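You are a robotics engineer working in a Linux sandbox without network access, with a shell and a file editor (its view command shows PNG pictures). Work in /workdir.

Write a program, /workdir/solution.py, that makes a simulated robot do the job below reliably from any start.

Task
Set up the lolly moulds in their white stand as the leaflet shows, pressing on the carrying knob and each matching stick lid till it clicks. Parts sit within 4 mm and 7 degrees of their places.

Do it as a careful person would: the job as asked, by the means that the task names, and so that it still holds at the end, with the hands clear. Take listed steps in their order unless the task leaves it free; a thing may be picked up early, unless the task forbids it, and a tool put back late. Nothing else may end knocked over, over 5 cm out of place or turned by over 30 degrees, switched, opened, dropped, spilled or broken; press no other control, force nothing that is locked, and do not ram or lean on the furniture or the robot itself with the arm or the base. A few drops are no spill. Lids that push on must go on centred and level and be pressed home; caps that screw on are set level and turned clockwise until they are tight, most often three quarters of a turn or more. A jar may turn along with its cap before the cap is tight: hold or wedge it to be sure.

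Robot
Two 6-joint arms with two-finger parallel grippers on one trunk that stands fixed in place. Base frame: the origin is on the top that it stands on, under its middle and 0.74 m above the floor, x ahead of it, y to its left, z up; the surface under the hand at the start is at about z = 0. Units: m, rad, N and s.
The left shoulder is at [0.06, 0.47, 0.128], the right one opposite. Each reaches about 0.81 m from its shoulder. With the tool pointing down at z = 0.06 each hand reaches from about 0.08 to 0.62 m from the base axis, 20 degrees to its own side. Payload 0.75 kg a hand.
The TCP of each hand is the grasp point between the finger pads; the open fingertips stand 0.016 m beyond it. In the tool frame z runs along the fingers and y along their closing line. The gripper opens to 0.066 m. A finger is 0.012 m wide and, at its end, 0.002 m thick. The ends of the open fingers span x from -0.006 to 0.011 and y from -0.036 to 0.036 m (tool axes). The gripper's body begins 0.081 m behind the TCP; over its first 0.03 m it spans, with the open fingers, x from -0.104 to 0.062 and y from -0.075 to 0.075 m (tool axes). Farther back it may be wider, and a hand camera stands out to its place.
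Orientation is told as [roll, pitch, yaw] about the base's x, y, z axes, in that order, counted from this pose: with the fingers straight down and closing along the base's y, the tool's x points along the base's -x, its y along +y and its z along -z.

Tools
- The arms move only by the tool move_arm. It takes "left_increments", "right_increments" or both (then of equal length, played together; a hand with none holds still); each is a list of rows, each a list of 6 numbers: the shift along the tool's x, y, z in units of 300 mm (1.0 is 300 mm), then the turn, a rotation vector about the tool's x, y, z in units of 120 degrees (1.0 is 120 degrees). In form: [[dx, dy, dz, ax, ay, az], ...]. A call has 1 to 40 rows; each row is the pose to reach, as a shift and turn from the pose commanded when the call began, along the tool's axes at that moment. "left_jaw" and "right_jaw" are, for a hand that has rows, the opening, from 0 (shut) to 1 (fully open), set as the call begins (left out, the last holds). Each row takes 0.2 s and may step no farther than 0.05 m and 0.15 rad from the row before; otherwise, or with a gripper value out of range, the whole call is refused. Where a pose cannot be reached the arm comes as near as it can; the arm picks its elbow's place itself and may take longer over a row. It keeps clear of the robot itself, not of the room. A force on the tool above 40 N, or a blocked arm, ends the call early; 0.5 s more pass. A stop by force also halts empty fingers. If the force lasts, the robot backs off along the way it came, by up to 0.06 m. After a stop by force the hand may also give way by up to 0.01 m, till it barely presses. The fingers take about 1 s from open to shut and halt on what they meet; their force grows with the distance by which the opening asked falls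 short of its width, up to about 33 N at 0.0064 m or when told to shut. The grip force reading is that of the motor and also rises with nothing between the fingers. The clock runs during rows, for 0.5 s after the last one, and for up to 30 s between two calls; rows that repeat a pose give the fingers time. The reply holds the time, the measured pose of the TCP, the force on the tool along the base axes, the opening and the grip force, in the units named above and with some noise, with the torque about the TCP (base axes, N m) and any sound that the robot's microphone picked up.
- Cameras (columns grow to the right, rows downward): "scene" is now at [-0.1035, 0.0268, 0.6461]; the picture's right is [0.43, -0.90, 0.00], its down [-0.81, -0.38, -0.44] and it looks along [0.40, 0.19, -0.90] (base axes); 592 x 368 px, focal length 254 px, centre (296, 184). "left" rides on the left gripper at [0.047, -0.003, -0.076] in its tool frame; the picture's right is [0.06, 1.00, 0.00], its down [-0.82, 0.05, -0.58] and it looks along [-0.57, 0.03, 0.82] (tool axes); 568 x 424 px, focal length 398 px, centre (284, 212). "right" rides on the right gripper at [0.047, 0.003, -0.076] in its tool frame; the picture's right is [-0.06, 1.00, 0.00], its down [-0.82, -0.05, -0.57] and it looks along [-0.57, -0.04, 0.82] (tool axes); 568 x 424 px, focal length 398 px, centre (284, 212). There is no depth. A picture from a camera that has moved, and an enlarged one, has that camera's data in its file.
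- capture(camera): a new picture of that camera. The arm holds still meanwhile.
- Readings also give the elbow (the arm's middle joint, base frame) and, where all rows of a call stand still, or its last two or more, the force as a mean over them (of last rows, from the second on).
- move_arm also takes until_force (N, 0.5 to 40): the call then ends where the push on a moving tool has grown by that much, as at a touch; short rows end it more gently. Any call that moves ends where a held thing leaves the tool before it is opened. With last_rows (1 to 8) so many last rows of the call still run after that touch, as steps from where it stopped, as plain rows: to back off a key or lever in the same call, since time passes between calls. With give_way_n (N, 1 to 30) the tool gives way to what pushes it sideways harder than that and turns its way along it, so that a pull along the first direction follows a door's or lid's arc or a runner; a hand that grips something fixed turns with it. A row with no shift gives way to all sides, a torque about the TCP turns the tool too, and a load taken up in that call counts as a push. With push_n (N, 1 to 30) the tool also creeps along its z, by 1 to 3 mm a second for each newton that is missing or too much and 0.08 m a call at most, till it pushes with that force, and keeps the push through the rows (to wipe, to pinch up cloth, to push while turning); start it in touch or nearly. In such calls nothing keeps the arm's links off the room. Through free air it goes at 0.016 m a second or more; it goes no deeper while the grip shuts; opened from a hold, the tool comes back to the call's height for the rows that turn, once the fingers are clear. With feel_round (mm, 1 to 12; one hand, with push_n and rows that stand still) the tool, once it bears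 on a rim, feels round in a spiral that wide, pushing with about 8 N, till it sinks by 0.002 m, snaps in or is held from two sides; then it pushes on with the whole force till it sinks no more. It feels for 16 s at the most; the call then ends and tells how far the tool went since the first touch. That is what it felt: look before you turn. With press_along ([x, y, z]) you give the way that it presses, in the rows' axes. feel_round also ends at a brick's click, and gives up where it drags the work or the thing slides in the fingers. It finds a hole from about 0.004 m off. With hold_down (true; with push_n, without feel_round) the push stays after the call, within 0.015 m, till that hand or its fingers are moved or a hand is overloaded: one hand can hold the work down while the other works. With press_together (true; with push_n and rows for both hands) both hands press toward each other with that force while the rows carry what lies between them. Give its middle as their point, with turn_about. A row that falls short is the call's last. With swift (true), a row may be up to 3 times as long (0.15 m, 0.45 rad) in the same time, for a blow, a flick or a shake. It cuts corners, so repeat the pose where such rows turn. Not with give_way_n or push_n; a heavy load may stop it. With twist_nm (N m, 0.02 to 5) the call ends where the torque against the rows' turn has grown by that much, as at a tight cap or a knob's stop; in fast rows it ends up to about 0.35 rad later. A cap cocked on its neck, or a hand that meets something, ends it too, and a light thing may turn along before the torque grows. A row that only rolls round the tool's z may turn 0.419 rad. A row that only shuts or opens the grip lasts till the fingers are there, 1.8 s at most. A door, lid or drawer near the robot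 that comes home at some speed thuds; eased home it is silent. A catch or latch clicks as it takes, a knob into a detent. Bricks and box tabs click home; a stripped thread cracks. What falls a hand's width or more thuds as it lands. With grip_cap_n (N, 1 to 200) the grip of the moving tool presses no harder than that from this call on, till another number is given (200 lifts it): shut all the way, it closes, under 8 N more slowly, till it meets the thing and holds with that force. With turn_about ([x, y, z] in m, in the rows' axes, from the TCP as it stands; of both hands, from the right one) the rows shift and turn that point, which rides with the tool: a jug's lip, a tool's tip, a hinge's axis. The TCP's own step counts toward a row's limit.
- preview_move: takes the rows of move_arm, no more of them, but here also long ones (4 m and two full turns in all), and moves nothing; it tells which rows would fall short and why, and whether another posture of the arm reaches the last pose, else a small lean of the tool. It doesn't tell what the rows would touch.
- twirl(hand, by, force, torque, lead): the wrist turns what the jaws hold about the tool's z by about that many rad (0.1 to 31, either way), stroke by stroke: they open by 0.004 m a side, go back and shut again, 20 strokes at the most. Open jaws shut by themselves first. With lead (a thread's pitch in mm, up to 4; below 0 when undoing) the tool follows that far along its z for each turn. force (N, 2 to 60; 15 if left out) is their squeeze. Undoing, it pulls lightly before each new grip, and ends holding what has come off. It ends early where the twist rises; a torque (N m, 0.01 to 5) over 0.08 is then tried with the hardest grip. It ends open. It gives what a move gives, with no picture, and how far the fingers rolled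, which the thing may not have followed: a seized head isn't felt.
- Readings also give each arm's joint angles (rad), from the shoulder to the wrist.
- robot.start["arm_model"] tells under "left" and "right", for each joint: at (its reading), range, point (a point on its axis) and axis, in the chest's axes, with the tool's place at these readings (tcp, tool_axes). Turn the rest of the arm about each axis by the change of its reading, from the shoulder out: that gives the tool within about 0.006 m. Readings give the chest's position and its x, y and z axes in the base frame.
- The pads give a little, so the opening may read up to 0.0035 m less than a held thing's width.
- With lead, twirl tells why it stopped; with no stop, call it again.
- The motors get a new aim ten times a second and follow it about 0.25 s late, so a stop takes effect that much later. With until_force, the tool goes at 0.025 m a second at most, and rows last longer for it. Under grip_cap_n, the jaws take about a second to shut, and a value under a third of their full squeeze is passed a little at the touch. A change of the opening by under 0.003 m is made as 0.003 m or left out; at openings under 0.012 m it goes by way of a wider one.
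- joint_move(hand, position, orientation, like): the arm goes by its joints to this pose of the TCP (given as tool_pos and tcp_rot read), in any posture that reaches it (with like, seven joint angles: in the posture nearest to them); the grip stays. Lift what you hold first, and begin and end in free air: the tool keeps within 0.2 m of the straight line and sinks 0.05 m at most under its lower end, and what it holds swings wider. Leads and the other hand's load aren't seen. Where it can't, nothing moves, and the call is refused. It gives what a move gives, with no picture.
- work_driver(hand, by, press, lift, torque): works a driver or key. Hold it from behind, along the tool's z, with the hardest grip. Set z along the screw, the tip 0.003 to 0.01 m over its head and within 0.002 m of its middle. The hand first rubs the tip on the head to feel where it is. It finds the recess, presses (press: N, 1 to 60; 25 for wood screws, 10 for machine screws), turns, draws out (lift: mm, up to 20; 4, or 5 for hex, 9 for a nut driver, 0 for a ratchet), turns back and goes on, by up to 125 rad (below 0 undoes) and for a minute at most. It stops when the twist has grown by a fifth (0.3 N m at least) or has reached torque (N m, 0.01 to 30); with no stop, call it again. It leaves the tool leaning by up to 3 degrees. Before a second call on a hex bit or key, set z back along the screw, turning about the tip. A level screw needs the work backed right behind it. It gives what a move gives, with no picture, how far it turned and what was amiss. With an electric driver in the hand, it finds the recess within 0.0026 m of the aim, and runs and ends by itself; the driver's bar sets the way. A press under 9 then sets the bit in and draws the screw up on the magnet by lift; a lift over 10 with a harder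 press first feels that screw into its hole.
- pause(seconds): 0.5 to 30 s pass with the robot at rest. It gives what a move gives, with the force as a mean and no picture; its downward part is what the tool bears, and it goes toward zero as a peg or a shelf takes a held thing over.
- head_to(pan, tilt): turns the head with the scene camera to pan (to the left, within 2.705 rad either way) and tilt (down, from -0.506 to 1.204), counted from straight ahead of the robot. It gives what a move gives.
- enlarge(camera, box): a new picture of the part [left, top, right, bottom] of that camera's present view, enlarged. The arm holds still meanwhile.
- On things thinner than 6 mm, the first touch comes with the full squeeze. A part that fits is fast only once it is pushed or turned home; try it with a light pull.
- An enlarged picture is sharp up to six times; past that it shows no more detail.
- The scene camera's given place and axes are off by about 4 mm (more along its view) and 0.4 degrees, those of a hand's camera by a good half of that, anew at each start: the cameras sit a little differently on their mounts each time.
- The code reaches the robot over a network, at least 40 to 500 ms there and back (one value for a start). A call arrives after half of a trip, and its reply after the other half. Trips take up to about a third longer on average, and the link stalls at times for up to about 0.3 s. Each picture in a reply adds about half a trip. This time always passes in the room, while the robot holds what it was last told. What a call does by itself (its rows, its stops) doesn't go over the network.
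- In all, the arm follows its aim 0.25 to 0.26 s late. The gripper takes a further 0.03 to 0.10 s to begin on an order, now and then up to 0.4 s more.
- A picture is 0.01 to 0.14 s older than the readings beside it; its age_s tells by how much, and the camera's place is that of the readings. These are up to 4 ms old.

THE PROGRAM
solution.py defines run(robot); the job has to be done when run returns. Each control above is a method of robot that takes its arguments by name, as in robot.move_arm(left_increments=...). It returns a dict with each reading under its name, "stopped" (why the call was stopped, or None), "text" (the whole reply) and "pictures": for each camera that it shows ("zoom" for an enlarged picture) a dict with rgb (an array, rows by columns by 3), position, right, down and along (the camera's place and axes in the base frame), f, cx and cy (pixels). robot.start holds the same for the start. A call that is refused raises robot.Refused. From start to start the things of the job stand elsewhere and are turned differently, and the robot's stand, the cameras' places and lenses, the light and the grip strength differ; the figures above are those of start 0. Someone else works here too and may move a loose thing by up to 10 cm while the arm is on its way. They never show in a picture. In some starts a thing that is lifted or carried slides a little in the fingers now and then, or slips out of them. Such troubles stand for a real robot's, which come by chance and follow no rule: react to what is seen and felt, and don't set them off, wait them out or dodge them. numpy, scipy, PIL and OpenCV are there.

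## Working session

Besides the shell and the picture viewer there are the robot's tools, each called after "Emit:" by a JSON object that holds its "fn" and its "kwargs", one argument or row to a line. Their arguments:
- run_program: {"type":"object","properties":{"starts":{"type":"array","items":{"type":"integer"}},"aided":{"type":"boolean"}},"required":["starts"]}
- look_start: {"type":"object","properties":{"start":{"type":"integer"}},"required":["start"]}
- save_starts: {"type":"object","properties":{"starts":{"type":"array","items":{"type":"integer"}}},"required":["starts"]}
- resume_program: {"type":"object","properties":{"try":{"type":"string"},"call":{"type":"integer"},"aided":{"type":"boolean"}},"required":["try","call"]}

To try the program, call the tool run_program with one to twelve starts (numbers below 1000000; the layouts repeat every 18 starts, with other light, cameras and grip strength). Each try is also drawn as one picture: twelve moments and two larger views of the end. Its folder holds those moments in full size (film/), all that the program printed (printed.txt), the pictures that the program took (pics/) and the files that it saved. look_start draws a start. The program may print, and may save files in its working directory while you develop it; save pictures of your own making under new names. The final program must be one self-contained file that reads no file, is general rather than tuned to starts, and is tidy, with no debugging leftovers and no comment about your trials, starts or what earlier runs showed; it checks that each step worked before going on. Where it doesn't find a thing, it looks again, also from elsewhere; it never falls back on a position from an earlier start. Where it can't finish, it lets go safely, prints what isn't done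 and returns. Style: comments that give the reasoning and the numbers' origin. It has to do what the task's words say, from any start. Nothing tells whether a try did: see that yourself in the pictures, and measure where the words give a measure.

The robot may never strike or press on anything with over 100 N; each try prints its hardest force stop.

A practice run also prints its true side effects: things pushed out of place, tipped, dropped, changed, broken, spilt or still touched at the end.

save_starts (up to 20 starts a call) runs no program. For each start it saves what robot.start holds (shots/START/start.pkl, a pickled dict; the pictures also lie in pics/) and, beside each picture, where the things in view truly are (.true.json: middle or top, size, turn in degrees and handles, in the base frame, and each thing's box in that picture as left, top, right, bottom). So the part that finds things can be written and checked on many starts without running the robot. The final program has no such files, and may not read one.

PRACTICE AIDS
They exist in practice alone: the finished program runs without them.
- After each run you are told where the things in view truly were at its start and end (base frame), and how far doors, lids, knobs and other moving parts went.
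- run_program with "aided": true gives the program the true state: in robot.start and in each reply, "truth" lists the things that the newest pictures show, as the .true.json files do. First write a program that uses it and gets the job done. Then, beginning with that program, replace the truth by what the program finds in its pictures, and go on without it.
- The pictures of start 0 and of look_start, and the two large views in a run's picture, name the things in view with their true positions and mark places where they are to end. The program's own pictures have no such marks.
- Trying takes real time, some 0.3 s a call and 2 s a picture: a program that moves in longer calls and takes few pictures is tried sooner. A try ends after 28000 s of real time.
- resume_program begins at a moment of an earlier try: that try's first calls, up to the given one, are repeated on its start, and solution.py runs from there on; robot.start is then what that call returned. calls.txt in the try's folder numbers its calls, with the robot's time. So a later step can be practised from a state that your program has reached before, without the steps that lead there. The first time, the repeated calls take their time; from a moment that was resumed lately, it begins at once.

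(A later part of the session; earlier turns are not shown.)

```bash
cd /workdir; sed -n 1,330p src/p9_job.py
```

```text
# --------------------------------------------------------------------------------------
# The job
# --------------------------------------------------------------------------------------

# Tool places (x, y to the arm's own side, z, yaw) for the survey: higher than anything on the
# top, and turned different ways so that the joints' offsets can be told apart.
SURVEY = ((0.30, 0.32, 0.28, 0.0), (0.36, 0.11, 0.28, 1.0), (0.20, 0.15, 0.27, -1.2))
PARKED = (0.32, 0.45, 0.35, 0.0)
SEARCHED = [np.array([0.3, y, 0]) for y in (0.3, 0, -0.3)]  # from these the hands see the whole top
SQUEEZE = {mould_kind: 28, lid_kind: 200, knob_kind: 200}  # N; the moulds have thin walls

# A job without mishaps takes about 45 steps, and a part three at most after it is picked up.
MOST_STEPS, MOST_STEPS_HELD, MOST_MISSES, MOST_CARRIES = 150, 6, 3, 5


def aloft(side, x, y, z, yaw):
    sign = 1 if side == "left" else -1
    outward = np.arctan2(sign * y - SHOULDER[side][1], x - SHOULDER[side][0])
    return solve_arm(side, pose(about_z(outward + sign * yaw) @ TOOL_DOWN, (x, sign * y, z)))


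# height: how far above its seat a part meets the rim (stud, deck, mould). corner: of what goes
# in, in the part's axes. leans: across and along, enough to dip that corner by about 2 mm.
# inset: how far from the sides it dips in, about twice the error of aim. dip: how deep. A
# mould's height is hard to see end-on, so it goes on to a light touch; a lid that touched
# would tip its mould.
Entry = collections.namedtuple("Entry", "height corner leans inset dip")
ENTRY = {knob_kind: Entry(STUD_Z - DECK_Z, np.array([4.5, 4.5, 0]) * MM, (5 * DEG, 5 * DEG), 1.5 * MM, 0.6 * MM),
         mould_kind: Entry(DECK_Z - FLOOR_Z, np.array([12, 24, 0]) * MM, (6 * DEG, 3 * DEG), 2.7 * MM, 3 * MM),
         lid_kind: Entry(7 * MM, np.array([8, 20, -7]) * MM, (6.5 * DEG, 3 * DEG), 2.7 * MM, 1.5 * MM)}


class Dip:
    """The openings leave less play than the joints can aim to. So a part comes in leaning, dips
    one corner in, moves sideways till that corner meets the sides, and only then goes down."""

    def __init__(self, arm, step, seat, signs):
        self.arm, self.part, self.spin, self.seat = arm, arm.part(), step.spin, seat
        self.height, corner, (across, along), *_ = ENTRY[self.part.kind]
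        self.corner = corner * (*signs, 1)
        self.lean = shift(*self.corner) @ turn(Y, signs[0] * across) @ turn(X, -signs[1] * along) @ shift(*-self.corner)
        # The way from the middle of the opening to its sides. The knob has the hole, not the peg.
        self.way = np.array([*signs, 0]) * (-1 if self.part.kind is knob_kind else 1)

    def rim(self):
        return self.seat.level(self.height + self.corner[2])[2, 3]

    def tip(self, middle=False):
        """The corner, or the middle of the part's lower end, in the tool's axes."""
        return carry(self.part.T @ inv(self.spin), self.corner * (Z if middle else 1))

    def pose(self, height, inset=0.0):
        """The tool pose that has the corner at a height over the rim."""
        return self.seat.level(self.height + height) @ shift(*-inset * self.way) @ self.lean @ self.spin @ inv(self.part.T)

    def poised(self, inset):
        """The tool pose from which the shoulder alone, in 6 mm, brings the corner to the rim."""
        q = solve_arm(self.arm.side, self.pose(0, inset))
        if q is None:
            raise Setback(f"the {self.arm.side} arm can't reach")
        q[1] += 6 * MM / self.arm.motions(self.tip())[2, 1]
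        return chain(self.arm.side, q)[0]

    def gaps(self):
        """How far the corner is from each of its two sides; below zero, it presses on them."""
        return (self.corner - carry(inv(self.seat.level()) @ self.arm.pose(), self.tip())) * self.way

    def sideways(self, distances):
        return self.arm.wrist_step(self.tip(), self.seat.level()[:3, :3] @ (self.way * distances))

    def righted(self, depth):
        """The tool pose that has the part upright at a depth, its corner pushed on a little."""
        level = self.seat.level(self.height - depth)
        return level @ shift(*(1.5 * MM - self.gaps()) * self.way) @ self.spin @ inv(self.part.T)

    def feel_in(self, inset, lower):
        """Dips, meets the sides and goes down, as if the rim lay that much lower. True if it feels as if it is in."""
        arm, rim, depth = self.arm, self.rim() - lower, min(0.57 * self.height, 7 * MM)
        arm.settle(self.poised(inset), self.tip(), unit(arm.motions(self.tip())[:3, 1]), within=0.7 * MM)
        arm.sink(self.tip(), rim, ENTRY[self.part.kind].dip, push=5)
        for beyond in (4.5 * MM, 3 * MM, 3 * MM):  # friction swallows part of a step
            if self.gaps()[:2].max() > -1.5 * MM:
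                arm.nudge(self.sideways(np.maximum(self.gaps() + beyond, 0)))
        if arm.sink(self.tip(), rim, depth, push=7.5) and self.part.kind is not mould_kind:
            return True
        arm.slide(self.righted(depth + 0.5 * MM + lower), pace=SLOW / 2, free=False)  # its lean may have wedged it
        end = self.tip(middle=True)
        if self.part.kind is not mould_kind:
            return arm.sink(end, rim, 3.5 * MM, push=11)
        # A mould that is in goes on freely. One that isn't mustn't be pushed: it would swing between the pads.
        return carry(arm.pose(), end)[2] < rim - 4.5 * MM and arm.sink(end, rim, 13 * MM, push=7) and arm.force[2] < 7

    def cost(self):
        """Leaning may strain the arm or bring it near a neighbour, and a wrist that isn't
        upright may lift the corner out again as it moves it sideways."""
        arm = self.arm
        q = solve_arm(arm.side, self.pose(-4 * MM))
        if q is None or np.abs(q - arm.q).max() > 1:
            return np.inf
        rise = arm.motions(self.tip())[2] @ self.sideways(4.5 * MM)
        return (3 * strain(q) + 5 * (reach(arm.side, self.pose(6 * MM)) is None) + max(rise, -rise / 4) / (0.5 * MM)
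                + tightness(arm_clearance(arm.world, arm.side, q, arm.gap, (self.part,))))


class Stuck(Exception):
    """The job can't be finished."""


class Job:
    def __init__(self, robot):
        self.robot, self.world, self.arms = robot, World(robot.start), {}
        self.mat, self.tones = mat_tone(robot.start["pictures"]["scene"]), {}
        for side in SHOULDER:
            self.arms[side] = Arm(robot, self.world, side, self.arms)
        self.steps, self.carries, self.carried = [], 0, np.zeros(3)

    # ---- looking ----

    def view_of(self, name, picture):
        view = View(picture, name, self.mat, self.tones.get(name))
        view.live, self.tones[name] = True, view.tone
        if name in self.arms:
            view.read = solve_arm(name, view.T @ inv(self.world.mounts[name]))
            view.gap = self.arms[name].gap
        return view

    def hand_view(self, side):
        return self.view_of(side, self.robot.capture(camera=side)["pictures"][side])

    def enlarged(self, box):
        return self.robot.enlarge(camera="scene", box=[int(edge) for edge in box])["pictures"]["zoom"]

    def panorama(self):
        """The head's whole view, pieced together from its enlarged quarters."""
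        h, w = np.array(self.robot.start["pictures"]["scene"]["rgb"].shape[:2]) // 2
        tiles = [[self.enlarged((left, top, left + w, top + h)) for left in (0, w)] for top in (0, h)]
        rgb = np.vstack([np.hstack([tile["rgb"] for tile in tiles_]) for tiles_ in tiles])
        return self.view_of("scene", {**tiles[0][0], "rgb": rgb})

    def close_up(self, point):
        """The head's view of a point, enlarged five times."""
        plain = self.robot.start["pictures"]["scene"]
        size = np.array(plain["rgb"].shape[1::-1])
        local = carry(inv(self.world.cameras["scene"].pose()), point)
        middle = (plain["cx"], plain["cy"]) + plain["f"] * local[:2] / local[2]
        corner = np.clip(middle - size / 10, 0, size - size // 5).astype(int)
        return self.view_of("scene", self.enlarged(np.r_[corner, corner + size // 5]))

    def look(self, view):
        """Measures all known things in the view, and forgets the loose ones that have gone."""
        world = self.world
        fits = world.observe(view, world.known())
        for thing in world.known():
            if thing not in fits and thing.carrier is None and world.refutes(view, thing):
                world.put(thing, None)
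        return fits

    def confirm(self, arm, thing):
        """Makes sure that a thing is still where the hand is about to go, unless the arm hides it."""
        shown = 0
        for name in (arm.side, "scene"):
            if thing.placed():
                view = self.close_up(thing.middle()) if name == "scene" else self.hand_view(name)
                if any(other is thing or other.carrier is thing for other in self.look(view)):
                    return
                shown = max(shown, self.world.support(view, thing, thing.pose()).shown) if thing.placed() else 1
        if shown > 0.25:
            self.world.put(thing, None)
            raise Setback(f"the {thing} isn't where it was")

    def views_of(self, point, distance):
        """Views of a point, one after another: the head's, then the hands' from several sides."""
        self.park()
        yield self.close_up(point)
        for side in sorted(self.arms, key=lambda side: np.linalg.norm(point - SHOULDER[side])):
            for yaw in (0, 1.5, -1.5):
                q = next(vantages(self.world, side, point, distance, yaw), None)
                if q is not None:
                    self.arms[side].travel(q)
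                    yield self.hand_view(side)
            self.park(side)

    def lost(self):
        return [thing for thing in self.world.things if thing.T is None]

    def scan(self, view):
        self.look(view)
        self.world.search(view, rare=True)
        self.world.relief.carve(view, self.world.known())

    def find_lost(self):
        """Looks for what is lost: by the head, with the hands out of its way, then by the hands'
        cameras, first where it was and then all over the top."""
        self.scan(self.panorama())
        if self.lost():
            self.park()
            self.scan(self.panorama())
        for thing in self.lost():
            places = [] if thing.former is None else [thing.former[:3, 3] * (1, 1, 0)]
            views = (view for place in places + SEARCHED for view in self.views_of(place, 0.33))
            while thing.T is None and (view := next(views, None)):
                self.scan(view)

    def park(self, *sides):
        for side in sides or self.arms:
            goal = aloft(side, *PARKED)
            if np.abs(self.arms[side].q - goal).max() > 0.15:
                self.arms[side].travel(goal)

    def survey(self):
        world = self.world
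        for side, arm in self.arms.items():
            # Nothing is known yet, so the hands first rise over everything.
            outward = unit((arm.pose()[:3, 3] - SHOULDER[side])[:2])
            x, y = SHOULDER[side][:2] + 0.3 * outward
            arm.follow([aloft(side, x, abs(y), 0.3, 0), aloft(side, *PARKED)])
        self.robot.head_to(pan=0.12, tilt=1.0)
        views = [self.panorama()]
        world.cameras["scene"].T = views[0].T
        for side, arm in self.arms.items():
            for place in SURVEY:
                arm.follow([aloft(side, *place)])
                views.append(self.hand_view(side))
            arm.follow([aloft(side, *PARKED)])
        reads = {side: arm.tool.read for side, arm in self.arms.items()}
        for view in views:
            view.live = False
        world.search(views[0])
        world.calibrate(views)
        for view in views[1:]:
            world.search(view, views)
        world.enter(views[0])
        world.relief.leaflets, world.relief.walls = find_leaflets(views[0], world.known()), find_walls(views[0])
        for view in views:
            world.enter(view)
            world.relief.carve(view, world.known())
        for side, arm in self.arms.items():
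            arm.tool.read = reads[side]

    # ---- handling ----

    def close_in(self, arm, part, G):
        """Brings the open fingers round the part, to G in its axes, looking again on the way."""
        arm.escape = arm.pose()
        arm.slide(back(part.pose() @ G, 0.033))
        self.look(self.hand_view(arm.side))
        if not part.placed():
            raise Setback(f"the {part} has gone")
        arm.settle(back(part.pose() @ G, 0.031), within=1.2 * MM)
        arm.slide(part.pose() @ G, pace=SLOW)
        arm.settle(part.pose() @ G, within=1.5 * MM)

    def shut(self, arm, part, grip):
        arm.grip = grip
        arm.jaws(0, grip_cap_n=SQUEEZE[part.kind])
        if not arm.grips():
            raise Setback(f"the fingers shut to {arm.gap / MM:.0f} mm on the {part}")

    def close_on(self, arm, part, grip, G):
        """Shuts the fingers, which stand at G in the part's axes, and books the part as held."""
        self.shut(arm, part, grip)
        # The pads centre the part and turn its faces square to them.
        held = inv(arm.pose()) @ part.pose() @ G
        held = pose(turn(np.cross(held[:3, 1], Y))[:3, :3] @ held[:3, :3], held[:3, 3] * (1, 0, 1)) @ inv(grip.G)
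        L = lever(held[:3, 3])
        doubt = variance((1.5 * MM, 0.3 * MM, 1.5 * MM), (1 * DEG, 2.5 * DEG, 1.5 * DEG))
        self.world.put(part, arm.pose() @ held, arm.tool, L @ doubt @ L.T)

    def check_hold(self, arm, watcher=None):
        """Measures the held part from its own hand and, if there is one, from the watching hand
        or head. If it shows less well than it should, it may have slid far between the pads."""
        part = arm.part()
        if not arm.grips():
            raise Setback(f"the {part} has slipped from the {arm.side} hand")
        views, shares, amiss = [], [], False
        for name in (arm.side, watcher or "scene"):
            if watcher or amiss or not views:
                views.append(self.close_up(part.middle()) if name == "scene" else self.hand_view(name))
                shares.append(self.look(views[-1]).get(part, Fit(None)).share)
                if shares[-1] < 0.65:
                    amiss |= name == arm.side or self.world.support(views[-1], part, part.pose()).shown > 0.3
        seen = amiss and self.world.regain(views, part) or max(shares) > 0
        part.missed = 0 if seen else part.missed + 1
        if part.missed == MOST_MISSES:
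            raise Setback(f"the {part} can't be made out in the {arm.side} hand")

    def let_go(self, arm):
        arm.escape = back(arm.pose(), 0.06)
        arm.jaws(arm.grip.gap(14 * MM))
        arm.grip = None
        arm.slide(arm.escape)
        arm.escape = None

    def pick(self, part, step):
        arm, planned = self.arms[step.side], part.pose()
        self.park(OTHER[step.side])
        arm.travel(reach(arm.side, back(planned @ step.G, step.far)), step.gap)
        part.steps = part.missed = 0
        part.failed.append((step.side, step.grip))  # till it has worked
        self.confirm(arm, part)
        distance, angle = apart(planned @ step.G, part.pose() @ step.G)
        if distance > 8 * MM or angle > 8 * DEG and part.kind is not knob_kind:
            raise Setback(f"the {part} has been moved")
        self.close_in(arm, part, step.G)
        self.close_on(arm, part, step.grip, step.G)
        moved = arm.pose() @ inv(planned @ step.G)
        arm.slide(*[moved @ T for T in step.out], free=False)
        arm.escape = None
        self.check_hold(arm)
        part.failed.pop()

    def take_over(self, part, step):
        taker, giver = self.arms[step.side], self.arms[OTHER[step.side]]

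        def check(watcher):
            self.check_hold(giver, watcher)
            if not (hands_clear(Grip(inv(part.T), giver.grip.width), step.turned, 4 * MM)
                    and apart(part.pose() @ step.turned.G, step.place @ step.turned.G)[1] < 20 * DEG):
                raise Setback(f"the {part} has slid")

        self.park(taker.side)
        giver.travel(reach(giver.side, step.place @ inv(part.T)))
        check(None)
        taker.travel(solve_arm(taker.side, back(part.pose() @ step.turned.G, HAND_BACK)), step.grip.gap())
        check(taker.side)
        self.close_in(taker, part, step.turned.G)
        self.close_on(taker, part, step.grip, step.turned.G)
        taker.escape, giver.escape = None, back(giver.pose(), HAND_BACK)
```

```bash
cd /workdir; sed -n 331,700p src/p9_job.py
```

```text
        giver.jaws(giver.grip.gap())
        giver.grip = None
        giver.slide(giver.escape)
        giver.escape = None
        self.check_hold(taker, giver.side)

    def lay(self, arm):
        """Lays the held part on a free spot."""
        part = arm.part()
        T = laying(self.world, part, arm.side)
        if T is None:
            raise Stuck(f"no room to lay the {part} down")
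        self.park(OTHER[arm.side])
        arm.travel(reach(arm.side, back(T, LOOK_BACKS[1])))
        arm.escape = arm.pose()
        with contextlib.suppress(Setback):  # a stop on the way means that it is down already
            arm.slide(T, pace=SLOW, free=False)
        self.world.put(part, None)  # it may topple or roll, so it is sought afresh
        part.failed = []
        self.let_go(arm)

    def look_closely(self, arm):
        """Measures the held part and the stand together, from the hand and from the head."""
        self.check_hold(arm, "scene")
        if not self.world.stand.placed():
            raise Setback("the stand has gone")

    def unsettle(self, part, seat):
        """After a push the stand may have slid, a mould tipped and the part swung between the pads."""
        world = self.world
        world.loosen(world.stand, variance((2 * MM, 2 * MM, 0), (0, 0, 1 * DEG)))
        world.loosen(part, part.play() / 25)
        if seat.below:
            seat.below.fill(world, seat.below.part)

    def enter(self, arm, step, seat):
        """Gets the lower end of the hovering part into its opening."""
        part, lower = arm.part(), 0.0
        entry = ENTRY[part.kind].height
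        dips = sorted((Dip(arm, step, seat, signs) for signs in itertools.product((1, -1), repeat=2)), key=Dip.cost)
        # If the aim is off to one side, the opposite corner has the best chance next.
        dips[1:] = sorted((dip for dip in dips[1:] if dip.cost() < dips[0].cost() + 3), key=lambda dip: dip.way @ dips[0].way)
        for inset, dip in zip(ENTRY[part.kind].inset * np.array([1, 1, 1.3, 1.3, 0.7]), itertools.cycle(dips)):
            arm.slide(dip.poised(inset), pace=SLOW)
            self.look_closely(arm)
            entered = dip.feel_in(inset, lower)
            self.unsettle(part, seat)
            self.look_closely(arm)
            if entered and seat.height(part) < 0.9 * entry:
                return
            # It stands on the rim. If it seems to be under it, the next dip has to go that much lower.
            lower = np.clip(entry - seat.height(part), 0, 0.05 * entry)
            # Lifted clear and upright, it lets a mould that it has tipped drop back.
            arm.slide(dip.pose(6 * MM), seat.level(entry + 20 * MM) @ step.spin @ inv(part.T), pace=SLOW, free=False)
            self.unsettle(part, seat)
            self.look_closely(arm)
        raise Setback(f"the {part} doesn't find its opening")

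    def put(self, part, step, seat):
        arm, world = self.arms[step.side], self.world

        def above(height):
            """The tool pose that holds the part upright over its seat."""
            return seat.level(height) @ step.spin @ inv(part.T)

        self.park(OTHER[step.side])
        hover = solve_arm(arm.side, above(HOVER[part.kind]))
        arm.travel(None if hover is None else raised(arm.side, hover))
        self.confirm(arm, world.stand)
        arm.travel(solve_arm(arm.side, above(HOVER[part.kind])))
        self.look_closely(arm)
        arm.escape, arm.clicked = above(HOVER[part.kind]), False
        arm.settle(above(HOVER[part.kind]), part.T[:3, 3], Z, within=2.5 * MM)
        for height in (0.048, 0.03) if part.kind is lid_kind else ():  # first the stick's tip alone
            arm.slide(above(height), pace=SLOW)
            if seat.height(part) > height + 6 * MM:
                self.unsettle(part, seat)
                raise Setback(f"the stick of the {part} has met something")
        try:
            self.enter(arm, step, seat)
            # From here on the opening guides the part.
            arm.slide(above(step.short + (part.kind is mould_kind) * 1.5 * MM), pace=SLOW, free=False)
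            if part.kind is not mould_kind:
                arm.press(above(0), part.T[:3, 3])
        except Setback:
            if not arm.clicked:  # a part that has clicked is home, whatever came after
                raise
        self.unsettle(part, seat)
        if part.kind is not mould_kind:
            arm.relax()
            if not arm.clicked:
                raise Setback(f"the {part} doesn't click")
        else:
            self.look_closely(arm)
            if seat.height(part) > 0.85 * ENTRY[part.kind].height:  # from lower down it slides home by itself
                raise Setback(f"the {part} isn't in its slot")
        seat.fill(world, part)
        self.let_go(arm)
        if part not in self.look(self.hand_view(arm.side)):
            self.inspect([seat])

    def inspect(self, seats):
        """Looks at filled seats, from more sides as long as a part isn't made out there, and
        books a seat as open again if no view shows its part and two show that it is missing."""
        world, doubts = self.world, {seat: 0 for seat in seats}
        for view in self.views_of(np.mean([seat.part.middle() for seat in seats], axis=0), 0.24):
            fits = self.look(view)
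            if not world.stand.placed():
                raise Setback("the stand has gone")
            for seat in list(doubts):
                shown, own, _, _ = world.support(view, seat.part, seat.part.pose())
                doubts[seat] += shown > 0.25 and own < 0.35 * shown
                if seat.part in fits:
                    del doubts[seat]
            if not doubts:
                return
        for seat in doubts:
            if doubts[seat] > 1 and not any(thing.carrier is seat.part for thing in world.things):
                world.put(seat.part, None)
                seat.part = None

    def carry_stand(self, step):
        arm, stand, knob = self.arms[step.side], self.world.stand, self.world.knob
        self.carries += 1
        self.park(OTHER[step.side])
        arm.travel(reach(arm.side, back(knob.pose() @ step.G, LOOK_BACKS[1])), step.gap)
        self.confirm(arm, stand)
        self.close_in(arm, knob, step.G)
        self.shut(arm, knob, step.grip)
        T, arm.escape = arm.pose(), None
        try:
            arm.slide(shift(0, 0, 8 * MM) @ T, shift(*step.move + (0, 0, 8 * MM)) @ T, shift(*step.move) @ T,
                      pace=SLOW, free=False)
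        finally:
            moved = (arm.pose() - T)[:3, 3] * (1, 1, 0)
            stand.T, self.carried = shift(*moved) @ stand.T, self.carried + moved
            self.world.loosen(stand, stand.play())
            self.let_go(arm)
        self.confirm(arm, stand)

    # ---- deciding ----

    def open_seats(self):
        return [seat for seats in self.steps for seat in seats if seat.part is None]

    def make_room(self, worth, wanted=()):
        """Carries the stand aside if that gains enough; True if it did."""
        if self.world.knob.seated() and self.carries < MOST_CARRIES:
            for gain, move in better_places(self.world, self.open_seats(), wanted)[:25]:
                if gain > worth and (step := carrying(self.world, move)):
                    self.carry_stand(step)
                    return True
        return False

    def take(self, seats):
        """Picks up a part for one of the seats or, if none can go in yet, clears the way."""
        world = self.world
        if self.make_room(1.5):
            return
        loose, wanted, awkward = [thing for thing in world.known() if thing.loose()], [], []
        for seat in seats:
            parts = [part for part in loose if seat.suits(part)]
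            endings = endings_for(world, parts[0], seat) if parts else {}
            if not any(endings.values()):
                wanted += [world.stand] * bool(parts)
                continue
            wanted += parts
            plans = [(sum(step.cost for step in steps), steps, part) for part in parts
                     if (steps := plan(world, part, endings))]
            for _, steps, part in sorted(plans, key=lambda option: option[0]):
                if steps[-1].action == "put":
                    return self.pick(part, steps[0])
                awkward.append((part, steps[0]))
        if not wanted:
            seats[0].searches += 1
            raise (Setback if seats[0].searches < 3 else Stuck)(f"no {seats[0]} is to be seen")
        if awkward:
            return self.pick(*awkward[0])
        if self.make_room(-1.0, wanted):
            return
        distances = {thing: min(other.shape.distance(carry(inv(other.pose()), thing.kind.skin)).min() for other in wanted)
                     for thing in loose if thing not in wanted}
        for thing in sorted(distances, key=distances.get):
            if distances[thing] < 0.08 and (steps := plan(world, thing, {})):
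                self.pick(thing, steps[0])
                return self.lay(self.arms[steps[0].side])
        # What is in the way may be no more than ground that hasn't been seen well.
        for view in self.views_of(wanted[0].middle(), 0.3):
            self.scan(view)
        seats[0].searches += 1
        raise (Setback if seats[0].searches < 3 else Stuck)(f"the hands find no way to the {wanted[0]}")

    def pass_on(self, arm, seats):
        """Takes the held part one step nearer to its seat."""
        part = arm.part()
        seat = next((seat for seat in seats if seat.suits(part)), None)
        part.steps += 1
        if seat is None or part.steps > MOST_STEPS_HELD or part.missed >= MOST_MISSES:
            return self.lay(arm)  # a fresh pick may do what this one couldn't
        held = arm.side, Grip(inv(part.T), arm.grip.width, arm.grip.cost, arm.grip.final)
        step = plan(self.world, part, endings_for(self.world, part, seat, held), held)[1]
        if step.action == "put":
            seat.tried.append(held)
            self.put(part, step, seat)
        elif step.action == "take":
            self.take_over(part, step)
        else:
            self.lay(arm)

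    def recover(self):
        """Finds out what the hands still hold, and draws them back the way they came."""
        for arm in self.arms.values():
            if arm.part():
                arm.jaws(0)
                if not arm.grips():
                    self.world.put(arm.part(), None)
            if arm.grip and not arm.part():
                arm.jaws(max(arm.grip.gap(14 * MM), min(arm.gap + 8 * MM, FULL_GAP)))
                arm.grip = None
        for arm in sorted(self.arms.values(), key=lambda arm: arm.part() is not None):
            escape, arm.escape = arm.escape, None
            if escape is not None:
                arm.slide(escape, free=False)
            if arm.part():
                self.check_hold(arm)

    def put_stand_back(self):
        """Undoes as much of the carrying as a hand can in one go; True if there was any to undo."""
        if np.linalg.norm(self.carried) > 0.025 and self.carries < 2 * MOST_CARRIES:
            for share in (1.0, 0.8, 0.6, 0.4):
                if step := carrying(self.world, -share * self.carried):
                    self.carry_stand(step)
                    return True
        return False

    def advance(self):
        """Takes the next step. True when all is done and has been seen to be."""
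        holding = [arm for arm in self.arms.values() if arm.part()]
        if not holding or not self.world.stand.placed():
            self.find_lost()
        if not self.world.stand.placed():
            raise Setback("the stand isn't to be seen")
        self.steps = self.steps or leaflet_steps(self.world.stand)
        seats = next(filter(None, ([seat for seat in seats if seat.part is None] for seats in self.steps)), [])
        if holding:
            self.pass_on(holding[0], seats)
        elif seats:
            self.take(seats)
        elif not self.put_stand_back():
            self.inspect(sum(self.steps, []))
            self.park()
            return not self.open_seats()
        return False

    def work(self):
        self.survey()
        trouble = None
        for _ in range(MOST_STEPS):
            try:
                if trouble:
                    self.recover()
                trouble = None
                if self.advance():
                    return
            except Setback as why:
                trouble = why
        raise Stuck(trouble or "it takes too many attempts")

    def give_up(self, why):
        """Puts down what the hands hold, takes them clear and tells what is left."""
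        for arm in self.arms.values():
            with contextlib.suppress(Setback, Stuck):
                self.recover()
                if arm.part():
                    self.lay(arm)
            with contextlib.suppress(Setback):
                if not arm.part() and self.world.relief.walls:
                    self.park(arm.side)
        left = ", ".join(map(str, self.open_seats())) if self.steps else "all parts"
        print(f"Not finished, because {why}. Not in place: {left or 'no part'}.")


def run(robot):
    job = Job(robot)
    try:
        job.work()
        print("The knob, the six moulds and their lids are in place.")
    except (Stuck, Setback) as why:
        job.give_up(why)
```

```bash
cd /workdir; cat src/p6_space.py src/p8_arm.py
```

```text
# --------------------------------------------------------------------------------------
# Free space: the known things by their shapes, all else by a relief carved from pictures
# --------------------------------------------------------------------------------------

def find_leaflets(view, covers):
    """The poses of the folded leaflets. A leaflet is where paper hides the mat, so its outline
    is tried all over the back of the top, in a small copy of the picture, and then fitted."""
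    scale = 0.25
    grid = (np.dstack(np.meshgrid(*[np.arange(n) for n in (view.size * scale).astype(int)])) + 0.5) / scale
    floor = view.on_level(grid, 0.0)
    counts = (floor[..., 0] < 0.68) & (floor[..., 1] < 0.65) & (covered(view, covers, scale=scale, size=grid.shape[1::-1]) == 0)
    vote = (sample(view.colour("white"), grid) - 2 * sample(view.colour("mat"), grid)) * counts
    corners = np.vstack(LEAFLET.corners)

    def outline(x, y, yaw):
        uv = view.project(corners @ about_z(yaw).T + (x, y, 0)) * scale - 0.5
        hull = cv2.convexHull((uv * 16).astype(np.int32))
        return cv2.fillConvexPoly(np.zeros(vote.shape, np.uint8), hull, 1, shift=4)

    def score(place):
        return cv2.sumElems(cv2.bitwise_and(vote, vote, mask=outline(*place)))[0]

    found = []
    for _ in range(2):
        best = max(itertools.product(np.arange(0.45, 0.76, 0.03), np.arange(-0.9, 0.6, 0.04),
                                     np.arange(-40, 41, 20) * DEG), key=score)
        for step in (0.03, 0.02, 0.01, 0.01, 0.005, 0.003):
            best = max(best + box(*[(-step, 0, step)] * 3) * (1, 1, 5), key=score)
        if score(best) * (view.depth(np.r_[best[:2], 0]) / view.f / scale) ** 2 < 0.1 ** 2:
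            break
        vote *= 1 - grown(outline(*best), 2)
        T = shift(*best[:2], 0) @ turn(Z, best[2])
        prior = np.linalg.inv(variance((5 * MM, 5 * MM, 0.1 * MM), (0.1 * DEG, 0.1 * DEG, 2 * DEG)))
        found.append(fit(view, LEAFLET, T, "white", prior, covers).T)
    return found


def find_walls(view):
    """How far the mat runs ahead and to the left: walls stand along those two edges."""
    rows, columns = np.nonzero(cv2.erode(view.colour("mat"), np.ones((3, 3), np.uint8)) > 0.5)
    x, y, _ = view.on_level(np.c_[columns, rows] + 0.5, 0.0).T
    edges = []
    for along in (x[y > 0.25], y[x > 0.2]):
        counts, limits = np.histogram(along, np.arange(0.4, 0.9, 0.005))
        edges.append(limits[1:][counts > 0.2 * counts.max()].max())
    return edges


class Relief:
    """Heights of all that the filter doesn't follow: leaflets, the other set, the arms' feet. A
    spot counts as built over up to the lowest point above it through which the mat was seen."""

    CELL, CORNER, CELLS = 4 * MM, np.array([-0.44, -0.76]), (296, 380)
    TALLEST = 0.27  # the leaflets are the tallest things on the top
    RADII = np.array([0, 4, 8, 12, 20, 28, 40, 52]) * MM

    def __init__(self):
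        self.carved = np.full(self.CELLS, self.TALLEST, np.float32)
        self.leaflets, self.walls, self.heights = [], None, None

    def cell_of(self, points):
        return ((points[..., :2] - self.CORNER) / self.CELL).astype(int).clip(0, np.array(self.CELLS) - 1)

    def carve(self, view, things):
        open_ = (view.colour("mat") > 0.5).astype(np.uint8)
        for thing in things:
            own = (view.colour(thing.colour) > 0.5).astype(np.uint8)
            open_ |= grown(covered(view, [thing]), 4) & grown(own, 6)
        open_ = 1 - grown(1 - open_, 2)  # stray pixels must not bore holes
        camera = np.array([[view.f, 0, view.centre[0] - 0.5], [0, view.f, view.centre[1] - 0.5], [0, 0, 1]])
        for z in np.arange(0, min(self.TALLEST, view.eye[2] - 0.03), 0.006):
            origin = np.r_[self.CORNER + self.CELL / 2, z] - view.eye
            warp = camera @ view.T[:3, :3].T @ np.c_[self.CELL * Y, self.CELL * X, origin]
            seen = cv2.warpPerspective(open_, warp, self.CELLS[::-1], flags=cv2.WARP_INVERSE_MAP)
            self.carved[(seen > 0) & (self.carved > z)] = z
        for thing in things:
            footprint = np.zeros(self.CELLS, np.uint8)
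            for corners in thing.shape.corners if thing.carrier is None else ():
                cells = self.cell_of(carry(thing.pose(), corners))[:, ::-1].astype(np.int32)
                cv2.fillConvexPoly(footprint, cv2.convexHull(cells), 1)
            self.carved[grown(footprint, 1) > 0] = 0
        self.heights = None

    def build(self):
        """The heights, widened by each of the RADII."""
        height = cv2.morphologyEx(self.carved, cv2.MORPH_OPEN, np.ones((3, 3), np.uint8))
        x, y = (self.CORNER[k] + (np.indices(self.CELLS)[k] + 0.5) * self.CELL for k in (0, 1))
        for T in self.leaflets:  # the mat shows under them, so carving can't tell their height
            u, v, _ = carry(inv(T), np.dstack([x, y, 0 * x])).transpose(2, 0, 1)
            under = (np.abs(u) < LEAFLET.half[0] + 0.015) & (np.abs(v) < LEAFLET.half[1] + 4 * MM)
            height[under] = np.interp(u + 3 * MM, *(LEAFLET_SECTION.T * MM))[under]
        for shoulder in SHOULDER.values():  # an arm hides the mat round its own foot
            away = np.hypot(x - shoulder[0], y - shoulder[1])
            height = np.where(away < 0.06, 0.16, np.where(away < 0.2, np.minimum(height, 0.025), height))
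        height[np.hypot(x + 0.05, y) < 0.03] = 2  # the head's pole
        height[(x > self.walls[0]) | (y > self.walls[1]) | (y < -0.74)] = 2
        height[height <= 0] = -1
        discs = [cv2.getStructuringElement(cv2.MORPH_ELLIPSE, (2 * round(r / self.CELL) + 1,) * 2)
                 for r in self.RADII]
        self.heights = np.dstack([cv2.dilate(height, disc) + r / 2 for disc, r in zip(discs, self.RADII)])

    def clearance(self, points):
        if self.heights is None:
            self.build()
        i, j = self.cell_of(points).T
        clear = (points[:, 2:] > self.heights[i, j]).all(0).sum()
        return self.RADII[clear - 1] + self.CELL / 2 if clear else -self.CELL


ROOMY = 20 * MM        # more clearance than this is of no further worth
LINK_RADIUS, CORNER_RADIUS = 35 * MM, 48 * MM


def clearance(world, points, ignore=(), radius=0.0):
    """How far balls round the points keep from everything that isn't ignored."""
    least = min(world.relief.clearance(points), ROOMY + radius)
    low, high = points.min(0) - least, points.max(0) + least
    for thing in world.known():
        if thing not in ignore:
            T = thing.pose()
            middle = carry(T, thing.shape.middle)
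            if np.linalg.norm(middle - middle.clip(low, high)) < thing.shape.radius:
                least = thing.shape.clearance(T, points, least)
    return least - radius


def arm_clearance(world, side, q, gap, ignore=()):
    tool, (shoulder, _, elbow, wrist, _, _), _ = chain(side, q)
    points = carry(tool, hand_points(round(gap, 3)))
    # The upper arm is shaped like an L, and its corner is what comes near the wall.
    corner = shoulder + about_z(q[0]) @ about_y(q[1]) @ (UPPER_ARM * Z)
    # Fingertips have to go close to the top, whose height is well known: that gap counts threefold.
    return min(clearance(world, points, ignore), 3 * points[:, 2].min(),
               clearance(world, np.linspace(elbow, wrist, 10), ignore, LINK_RADIUS),
               world.relief.walls[1] - corner[1] - CORNER_RADIUS)


def reach(side, T):
    """The angles for a tool pose, if they leave room for the joints' offsets and for corrections.
    A straight elbow or wrist, or a wrist over the waist's axis, would make the joints whirl."""
    q = solve_arm(side, T)
    if q is None or q[2] < 0.55 or q[4] < 0.2 or (q < LOWEST + 0.12).any() or (q > HIGHEST - 0.12).any():
        return None
    return q if np.linalg.norm((back(T, WRIST_TO_TCP)[:3, 3] - SHOULDER[side])[:2]) > 0.09 else None


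def back(T, distance):
    """The tool pose T, drawn back along the fingers."""
    return T @ shift(0, 0, -distance)


def straight(side, A, B, step=0.02):
    """The angles along a straight way from tool pose A (left out) to B, or None."""
    move = between(A, B)
    count = int(max(np.linalg.norm(move[:3]) / step, np.linalg.norm(move[3:]) / (4 * step))) + 1
    way = [reach(side, nudged(A, move * k / count)) for k in range(count + 1)]
    if any(q is None for q in way) or np.abs(np.diff(way, axis=0)).max() > 1.0:
        return None
    return way[1:]


def drawn_in(q):
    """The arm held high and close, clear of all on the top, facing the way that it does in q."""
    return np.array([q[0], -0.15, 1.25, 0, np.pi - 1.1, q[5]])


def raised(side, q, height=0.07):
    """The tool straight above its place in q or, if that is out of reach, swung up by the shoulder."""
    T = chain(side, q)[0]
    above = reach(side, shift(0, 0, height) @ T)
    if above is not None and np.abs(above - q).max() < 1:
        return above
    swung = q[1] - height / np.linalg.norm((T[:3, 3] - SHOULDER[side])[:2])
    return np.r_[q[0], max(swung, min(q[1], -0.2)), q[2:]]  # no farther back, or the wrist nears the waist's axis


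def route(world, side, start, goal, gap):
    """Joint waypoints from start to goal: the shortest of a few ways that keeps the arm and
    what it holds clear, or else the one that keeps clearest."""
    held = [thing for thing in world.known() if thing.carrier is world.tools[side]]
    load = np.vstack([carry(thing.T, thing.kind.skin) for thing in held] + [np.zeros((1, 3))])
    other = world.tools[OTHER[side]].pose()

    def free(q):
        T = chain(side, q)[0]
        return min(arm_clearance(world, side, q, gap, held), clearance(world, carry(T, load), held),
                   hand_shape(FULL_GAP).clearance(other, carry(T, np.vstack([load, hand_points(FULL_GAP)])), ROOMY))

    def leg(a, b):
        count = int(max(apart(chain(side, a)[0], chain(side, b)[0])[0] / 0.025, np.abs(b - a).max() / 0.12)) + 1
        return min(free(a + (b - a) * k / count) for k in range(1, count + 1))

    wanted = min(ROOMY, free(start), free(goal)) - 1 * MM
    (up_a, top_a, in_a), (up_b, top_b, in_b) = ((raised(side, q), raised(side, q, 0.15), drawn_in(q))
                                                for q in (start, goal))
    best = None
    for vias in ([], [up_b], [up_a], [up_a, up_b], [top_a, top_b], [in_b, up_b], [up_a, in_a], [in_a, in_b],
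                 [up_a, in_a, in_b, up_b], [top_a, in_a, in_b, top_b]):
        way = [start] + vias + [goal]
        room = min(leg(a, b) for a, b in zip(way, way[1:]))
        if best is None or room > best[0]:
            best = room, way[1:]
        if room >= wanted:
            break
    return best[1]


def vantages(world, side, point, distance, yaw):
    """Angles from which the hand's camera sees the point above its fingers, the best first:
    nearly from above, and turned by about this yaw."""
    outward = np.arctan2(*(point - SHOULDER[side])[1::-1])
    camera, found = world.cameras[side].T, []
    ray = camera[:3, :3] @ unit(np.array([0, -0.2, 1]))
    for turned, tilt in itertools.product(np.arange(-150, 151, 30) * DEG, np.array([-20, 0, 20, 40]) * DEG):
        R = about_z(outward) @ about_y(-tilt) @ about_z(turned) @ TOOL_DOWN
        q = reach(side, pose(R, point - R @ (camera[:3, 3] + distance * ray)))
        slant = angle_between(R @ ray, -Z)
        if q is not None and slant < 55 * DEG:
            found.append((slant + abs(turned - yaw), q))
    for _, q in sorted(found, key=lambda pair: pair[0]):
        if arm_clearance(world, side, q, FULL_GAP) > 0.015:
            yield q


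# --------------------------------------------------------------------------------------
# Moving a soft arm. Goals are true joint angles; commands allow for offsets, sag and friction
# --------------------------------------------------------------------------------------

ROW_SHIFT, ROW_TURN, MOST_ROWS = 0.3, 120 * DEG, 40  # the units and the limit of move_arm
FAST, SLOW = 0.04, 0.008                             # m a row; a row takes 0.2 s

# A joint rests SAG per metre of the hand's leverage below its command, and trails a moving
# command by DRAG, plus DRAG_LOADED per metre of leverage (rad). These and the joints'
# STIFFNESS (N m a rad) are fitted to the arms' readings.
SAG = np.array([0, 38, 33, 88, 71, 0]) * 1e-3
DRAG = np.array([4.7, 0, 7.6, 1.6, 1.5, 3.9]) * 1e-3
DRAG_LOADED = np.array([0, 24, 0, 0, 0, 0]) * 1e-3
STIFFNESS = np.array([68, 195, 170, 39, 39, 20])


def leverage(side, q):
    tool, points, axes = chain(side, q)
    return -np.cross(axes, carry(tool, (0, 0, -0.11)) - points)[:, 2]


def trail(side, q, heading):
    """Reading less command, for joints that last moved in the directions 'heading'."""
    arm = leverage(side, q)
    return SAG * arm - heading * (DRAG + DRAG_LOADED * np.abs(arm))


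def row(aim, T):
    step = inv(aim) @ T
    return [float(value) for value in np.r_[step[:3, 3] / ROW_SHIFT, rotvec(step) / ROW_TURN]]


class Setback(Exception):
    """A step didn't work as meant; the job looks again and tries anew."""


class Arm:
    """aim: the pose last commanded, which rows count from. heading: the way each joint last
    moved. escape: where to draw back to if the present step goes wrong."""

    def __init__(self, robot, world, side, arms):
        self.robot, self.world, self.side, self.arms = robot, world, side, arms
        self.tool, self.heading = world.tools[side], np.zeros(6)
        self.grip, self.escape, self.clicked = None, None, False
        self.note(robot.start)
        self.aim = chain(side, self.command_for(self.q))[0]

    def note(self, reply):
        self.tool.read = solve_arm(self.side, read_pose(reply, self.side))
        self.force, self.gap = np.array(reply[self.side + "_force"]), reply[self.side + "_finger_gap"]
        self.world.set_gap(self.side, self.gap)

    @property
    def q(self):
        return self.tool.read + self.tool.offset

    def pose(self):
        return self.tool.pose()

    def part(self):
        return next((thing for thing in self.world.known() if thing.carrier is self.tool), None)

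    def grips(self):
        """Is the part between the pads? They give a little, and it may sit askew."""
        return -5 * MM < self.gap - self.grip.width < 5 * MM

    def send(self, poses, jaw=None, **options):
        """One call of move_arm, through commanded poses."""
        options[self.side + "_increments"] = [row(self.aim, T) for T in poses]
        if jaw is not None:
            options[self.side + "_jaw"] = float(np.clip(jaw / FULL_GAP, 0, 1))
        try:
            reply = self.robot.move_arm(**options)
        except self.robot.Refused as refusal:
            raise Setback(f"a move of the {self.side} arm was refused: {refusal}") from refusal
        for arm in self.arms.values():
            arm.note(reply)
        self.clicked |= any(word in str(reply.get("heard")) for word in ("snap", "click"))
        self.aim = poses[-1]
        why = reply["stopped"] or next((key for key in reply if "out of reach" in key), None)
        if why:  # the robot's command then stays where the arm has got to
            self.aim, self.heading = read_pose(reply, self.side), np.zeros(6)
            raise Setback(f"a move of the {self.side} arm ended early ({why})")

    def steer(self, commands, pace, rests=1, **options):
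        """Sends rows that lead through commanded joint angles, and rows to come to rest in."""
        commands = [solve_arm(self.side, self.aim)] + commands
        fine = [chain(self.side, a + (b - a) * k / count)[0] for a, b in zip(commands, commands[1:])
                for count in [int(np.abs(b - a).max() / 0.01) + 1] for k in range(1, count + 1)]
        poses = [self.aim]
        for T, after in zip(fine, fine[1:]):
            distance, angle = apart(poses[-1], after)
            if distance > pace or angle > 3.3 * pace:
                poses.append(T)
        poses = poses[1:] + [fine[-1]] * (1 + rests)
        for first in range(0, len(poses), MOST_ROWS):
            self.send(poses[first:first + MOST_ROWS], **options)

    def nudge(self, step):
        """Changes the joints' commands by a step; those left at zero stay stuck where they are."""
        self.heading = np.where(step != 0, np.sign(step), self.heading)
        self.steer([solve_arm(self.side, self.aim) + step], SLOW / 2, rests=0)

    def command_for(self, q):
        read = q - self.tool.offset
        return read - trail(self.side, read, self.heading)

    def follow(self, goals, pace=FAST, free=True, **options):
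        """Moves through true joint angles. free: nothing will be touched, so what the arm
        ends short of its goal can be put down to its joints."""
        begin, commands = self.q, []
        for here, goal in zip([begin] + goals, goals):
            # Friction is taken up before a leg, so that all joints set off together.
            self.heading = np.where(np.abs(goal - here) > 0.0015, np.sign(goal - here), self.heading)
            commands += [self.command_for(here), self.command_for(goal)]
        self.steer(commands, pace, **options)
        if free:
            missed = np.where(np.abs(self.q - begin) > 0.002, 0.7, 0.5) * (self.q - goals[-1])
            self.aim = chain(self.side, commands[-1] + missed)[0]
        if np.abs(self.q - begin).max() > 0.3:
            self.world.drift(self.side)

    def travel(self, goal, gap=None):
        """Goes to true joint angles through free air."""
        if goal is None:
            raise Setback(f"the {self.side} arm can't reach")
        self.escape = None
        self.follow(route(self.world, self.side, self.q, goal, max(gap or 0, self.gap)), jaw=gap)
        if apart(self.pose(), chain(self.side, goal)[0])[0] > 0.03:
            raise Setback(f"the {self.side} arm hasn't arrived")

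    def slide(self, *poses, pace=2 * SLOW, **options):
        """Moves the tool in straight lines through true poses."""
        goals, here = [], self.pose()
        for T in poses:
            move = between(here, T)
            count = int(max(np.linalg.norm(move[:3]) / 0.02, np.linalg.norm(move[3:]) / 0.08)) + 1
            goals += [solve_arm(self.side, nudged(here, move * k / count)) for k in range(1, count + 1)]
            here = T
        if any(q is None for q in goals) or np.abs(np.diff([self.q] + goals, axis=0)).max() > 1.5:
            raise Setback(f"the {self.side} arm can't reach")
        self.follow(goals, pace, **options)

    def motions(self, point):
        """How each joint shifts and turns a point of the tool (tool axes)."""
        return lever(self.pose()[:3, :3] @ point) @ jacobian(self.side, self.q)

    def settle(self, T, point=(0, 0, 0), axis=None, within=1.0 * MM):
        """Brings a point (tool axes) onto the line along 'axis' through its place at pose T. The
        last of the error is left to the wrist. It sticks and slips by about 1 mm at the
        fingers, so each nudge is a fresh draw, and the demand eases as they go on."""
        axis = T[:3, 2] if axis is None else axis
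        across = np.eye(3) - np.outer(axis, axis)
        for attempt in range(9):
            miss, twist = carry(T, point) - carry(self.pose(), point), between(self.pose(), T)[3:]
            if attempt > 1 and np.linalg.norm(miss) > 8 * MM:  # twice what friction explains
                raise Setback(f"something is in the way of the {self.side} hand")
            if attempt < 4 and (np.linalg.norm(miss) > 3.5 * MM or np.linalg.norm(twist) > 1.5 * DEG):
                self.slide(T, pace=SLOW)
            elif np.linalg.norm(across @ miss) > within * (1 + attempt / 8):
                J = self.motions(point)[:, 3:]
                # A degree of tilt counts as much as half a millimetre.
                step = np.linalg.lstsq(np.vstack([across @ J[:3], 0.03 * J[3:]]),
                                       np.r_[across @ miss, 0.03 * twist], rcond=None)[0]
                self.nudge(np.r_[0, 0, 0, 0.8 * step.clip(-0.03, 0.03)])
            else:
                break

    def wrist_step(self, point, move):
        """The step of the wrist's joints that shifts a point of the tool sideways without turning it."""
        J = self.motions(point)[:, 3:]
        return np.r_[0, 0, 0, np.linalg.solve(J[[0, 1, 5]], np.r_[move[:2], 0]).clip(-0.04, 0.04)]

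    def sink(self, point, rim, depth, push):
        """Lowers a point of the tool to a depth under a rim by the shoulder alone, so that no other
        joint slips. False if it lands on the rim: it then pushes with more than 'push' (N; friction
        alone reads up to 4), or falls behind its command by the 0.4 mm a newton that the arm gives."""
        level, lag = rim - depth, push * 0.4 * MM
        rate, height, behind = self.motions(point)[2, 1], carry(self.pose(), point)[2], None
        slack = 2 * np.abs(trail(self.side, self.q, 1) - trail(self.side, self.q, 0))[1] * (self.heading[1] < 0)
        while height > level:
            if behind is not None and (behind > lag + max(0, height - rim) or self.force[2] > push):
                return False
            step = np.clip(0.7 * (height - level), lag / 2, 4 * MM)
            self.nudge((slack - step / rate) * np.eye(6)[1])
            before, height, slack = height, carry(self.pose(), point)[2], 0.0
            # What the first step falls short by may just be friction that wasn't taken up yet.
            short = step - (before - height)
            behind = min(short, 0) / 2 if behind is None or short < 0.4 * step else behind + short
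        return True

    def jaws(self, gap, **options):
        self.send([self.aim] * 2, jaw=gap, **options)

    def press(self, T, point):
        """Pushes straight down at a point of the tool, harder and harder till it clicks, and
        keeps the tool turned as in T. A command that merely lay lower would bend the wrist, so
        each joint gets the lead that its share of the force needs. The robot stops at 40 N."""
        self.heading[:], righting = 0, np.zeros(3)
        for force in range(10, 47, 4):
            if self.clicked or np.linalg.norm(self.force) > 33:
                break
            J, twist = self.motions(point), between(self.pose(), T)[3:]
            righting += 0.4 * twist
            self.steer([self.command_for(self.q) - J[2] * force / STIFFNESS
                        + np.linalg.solve(J, np.r_[0, 0, 0, righting + twist / 2])], SLOW, rests=2)

    def relax(self):
        """Takes all load off the tool, leaving it where it is."""
        self.heading[:] = 0
        self.steer([self.command_for(self.q)], SLOW)
```

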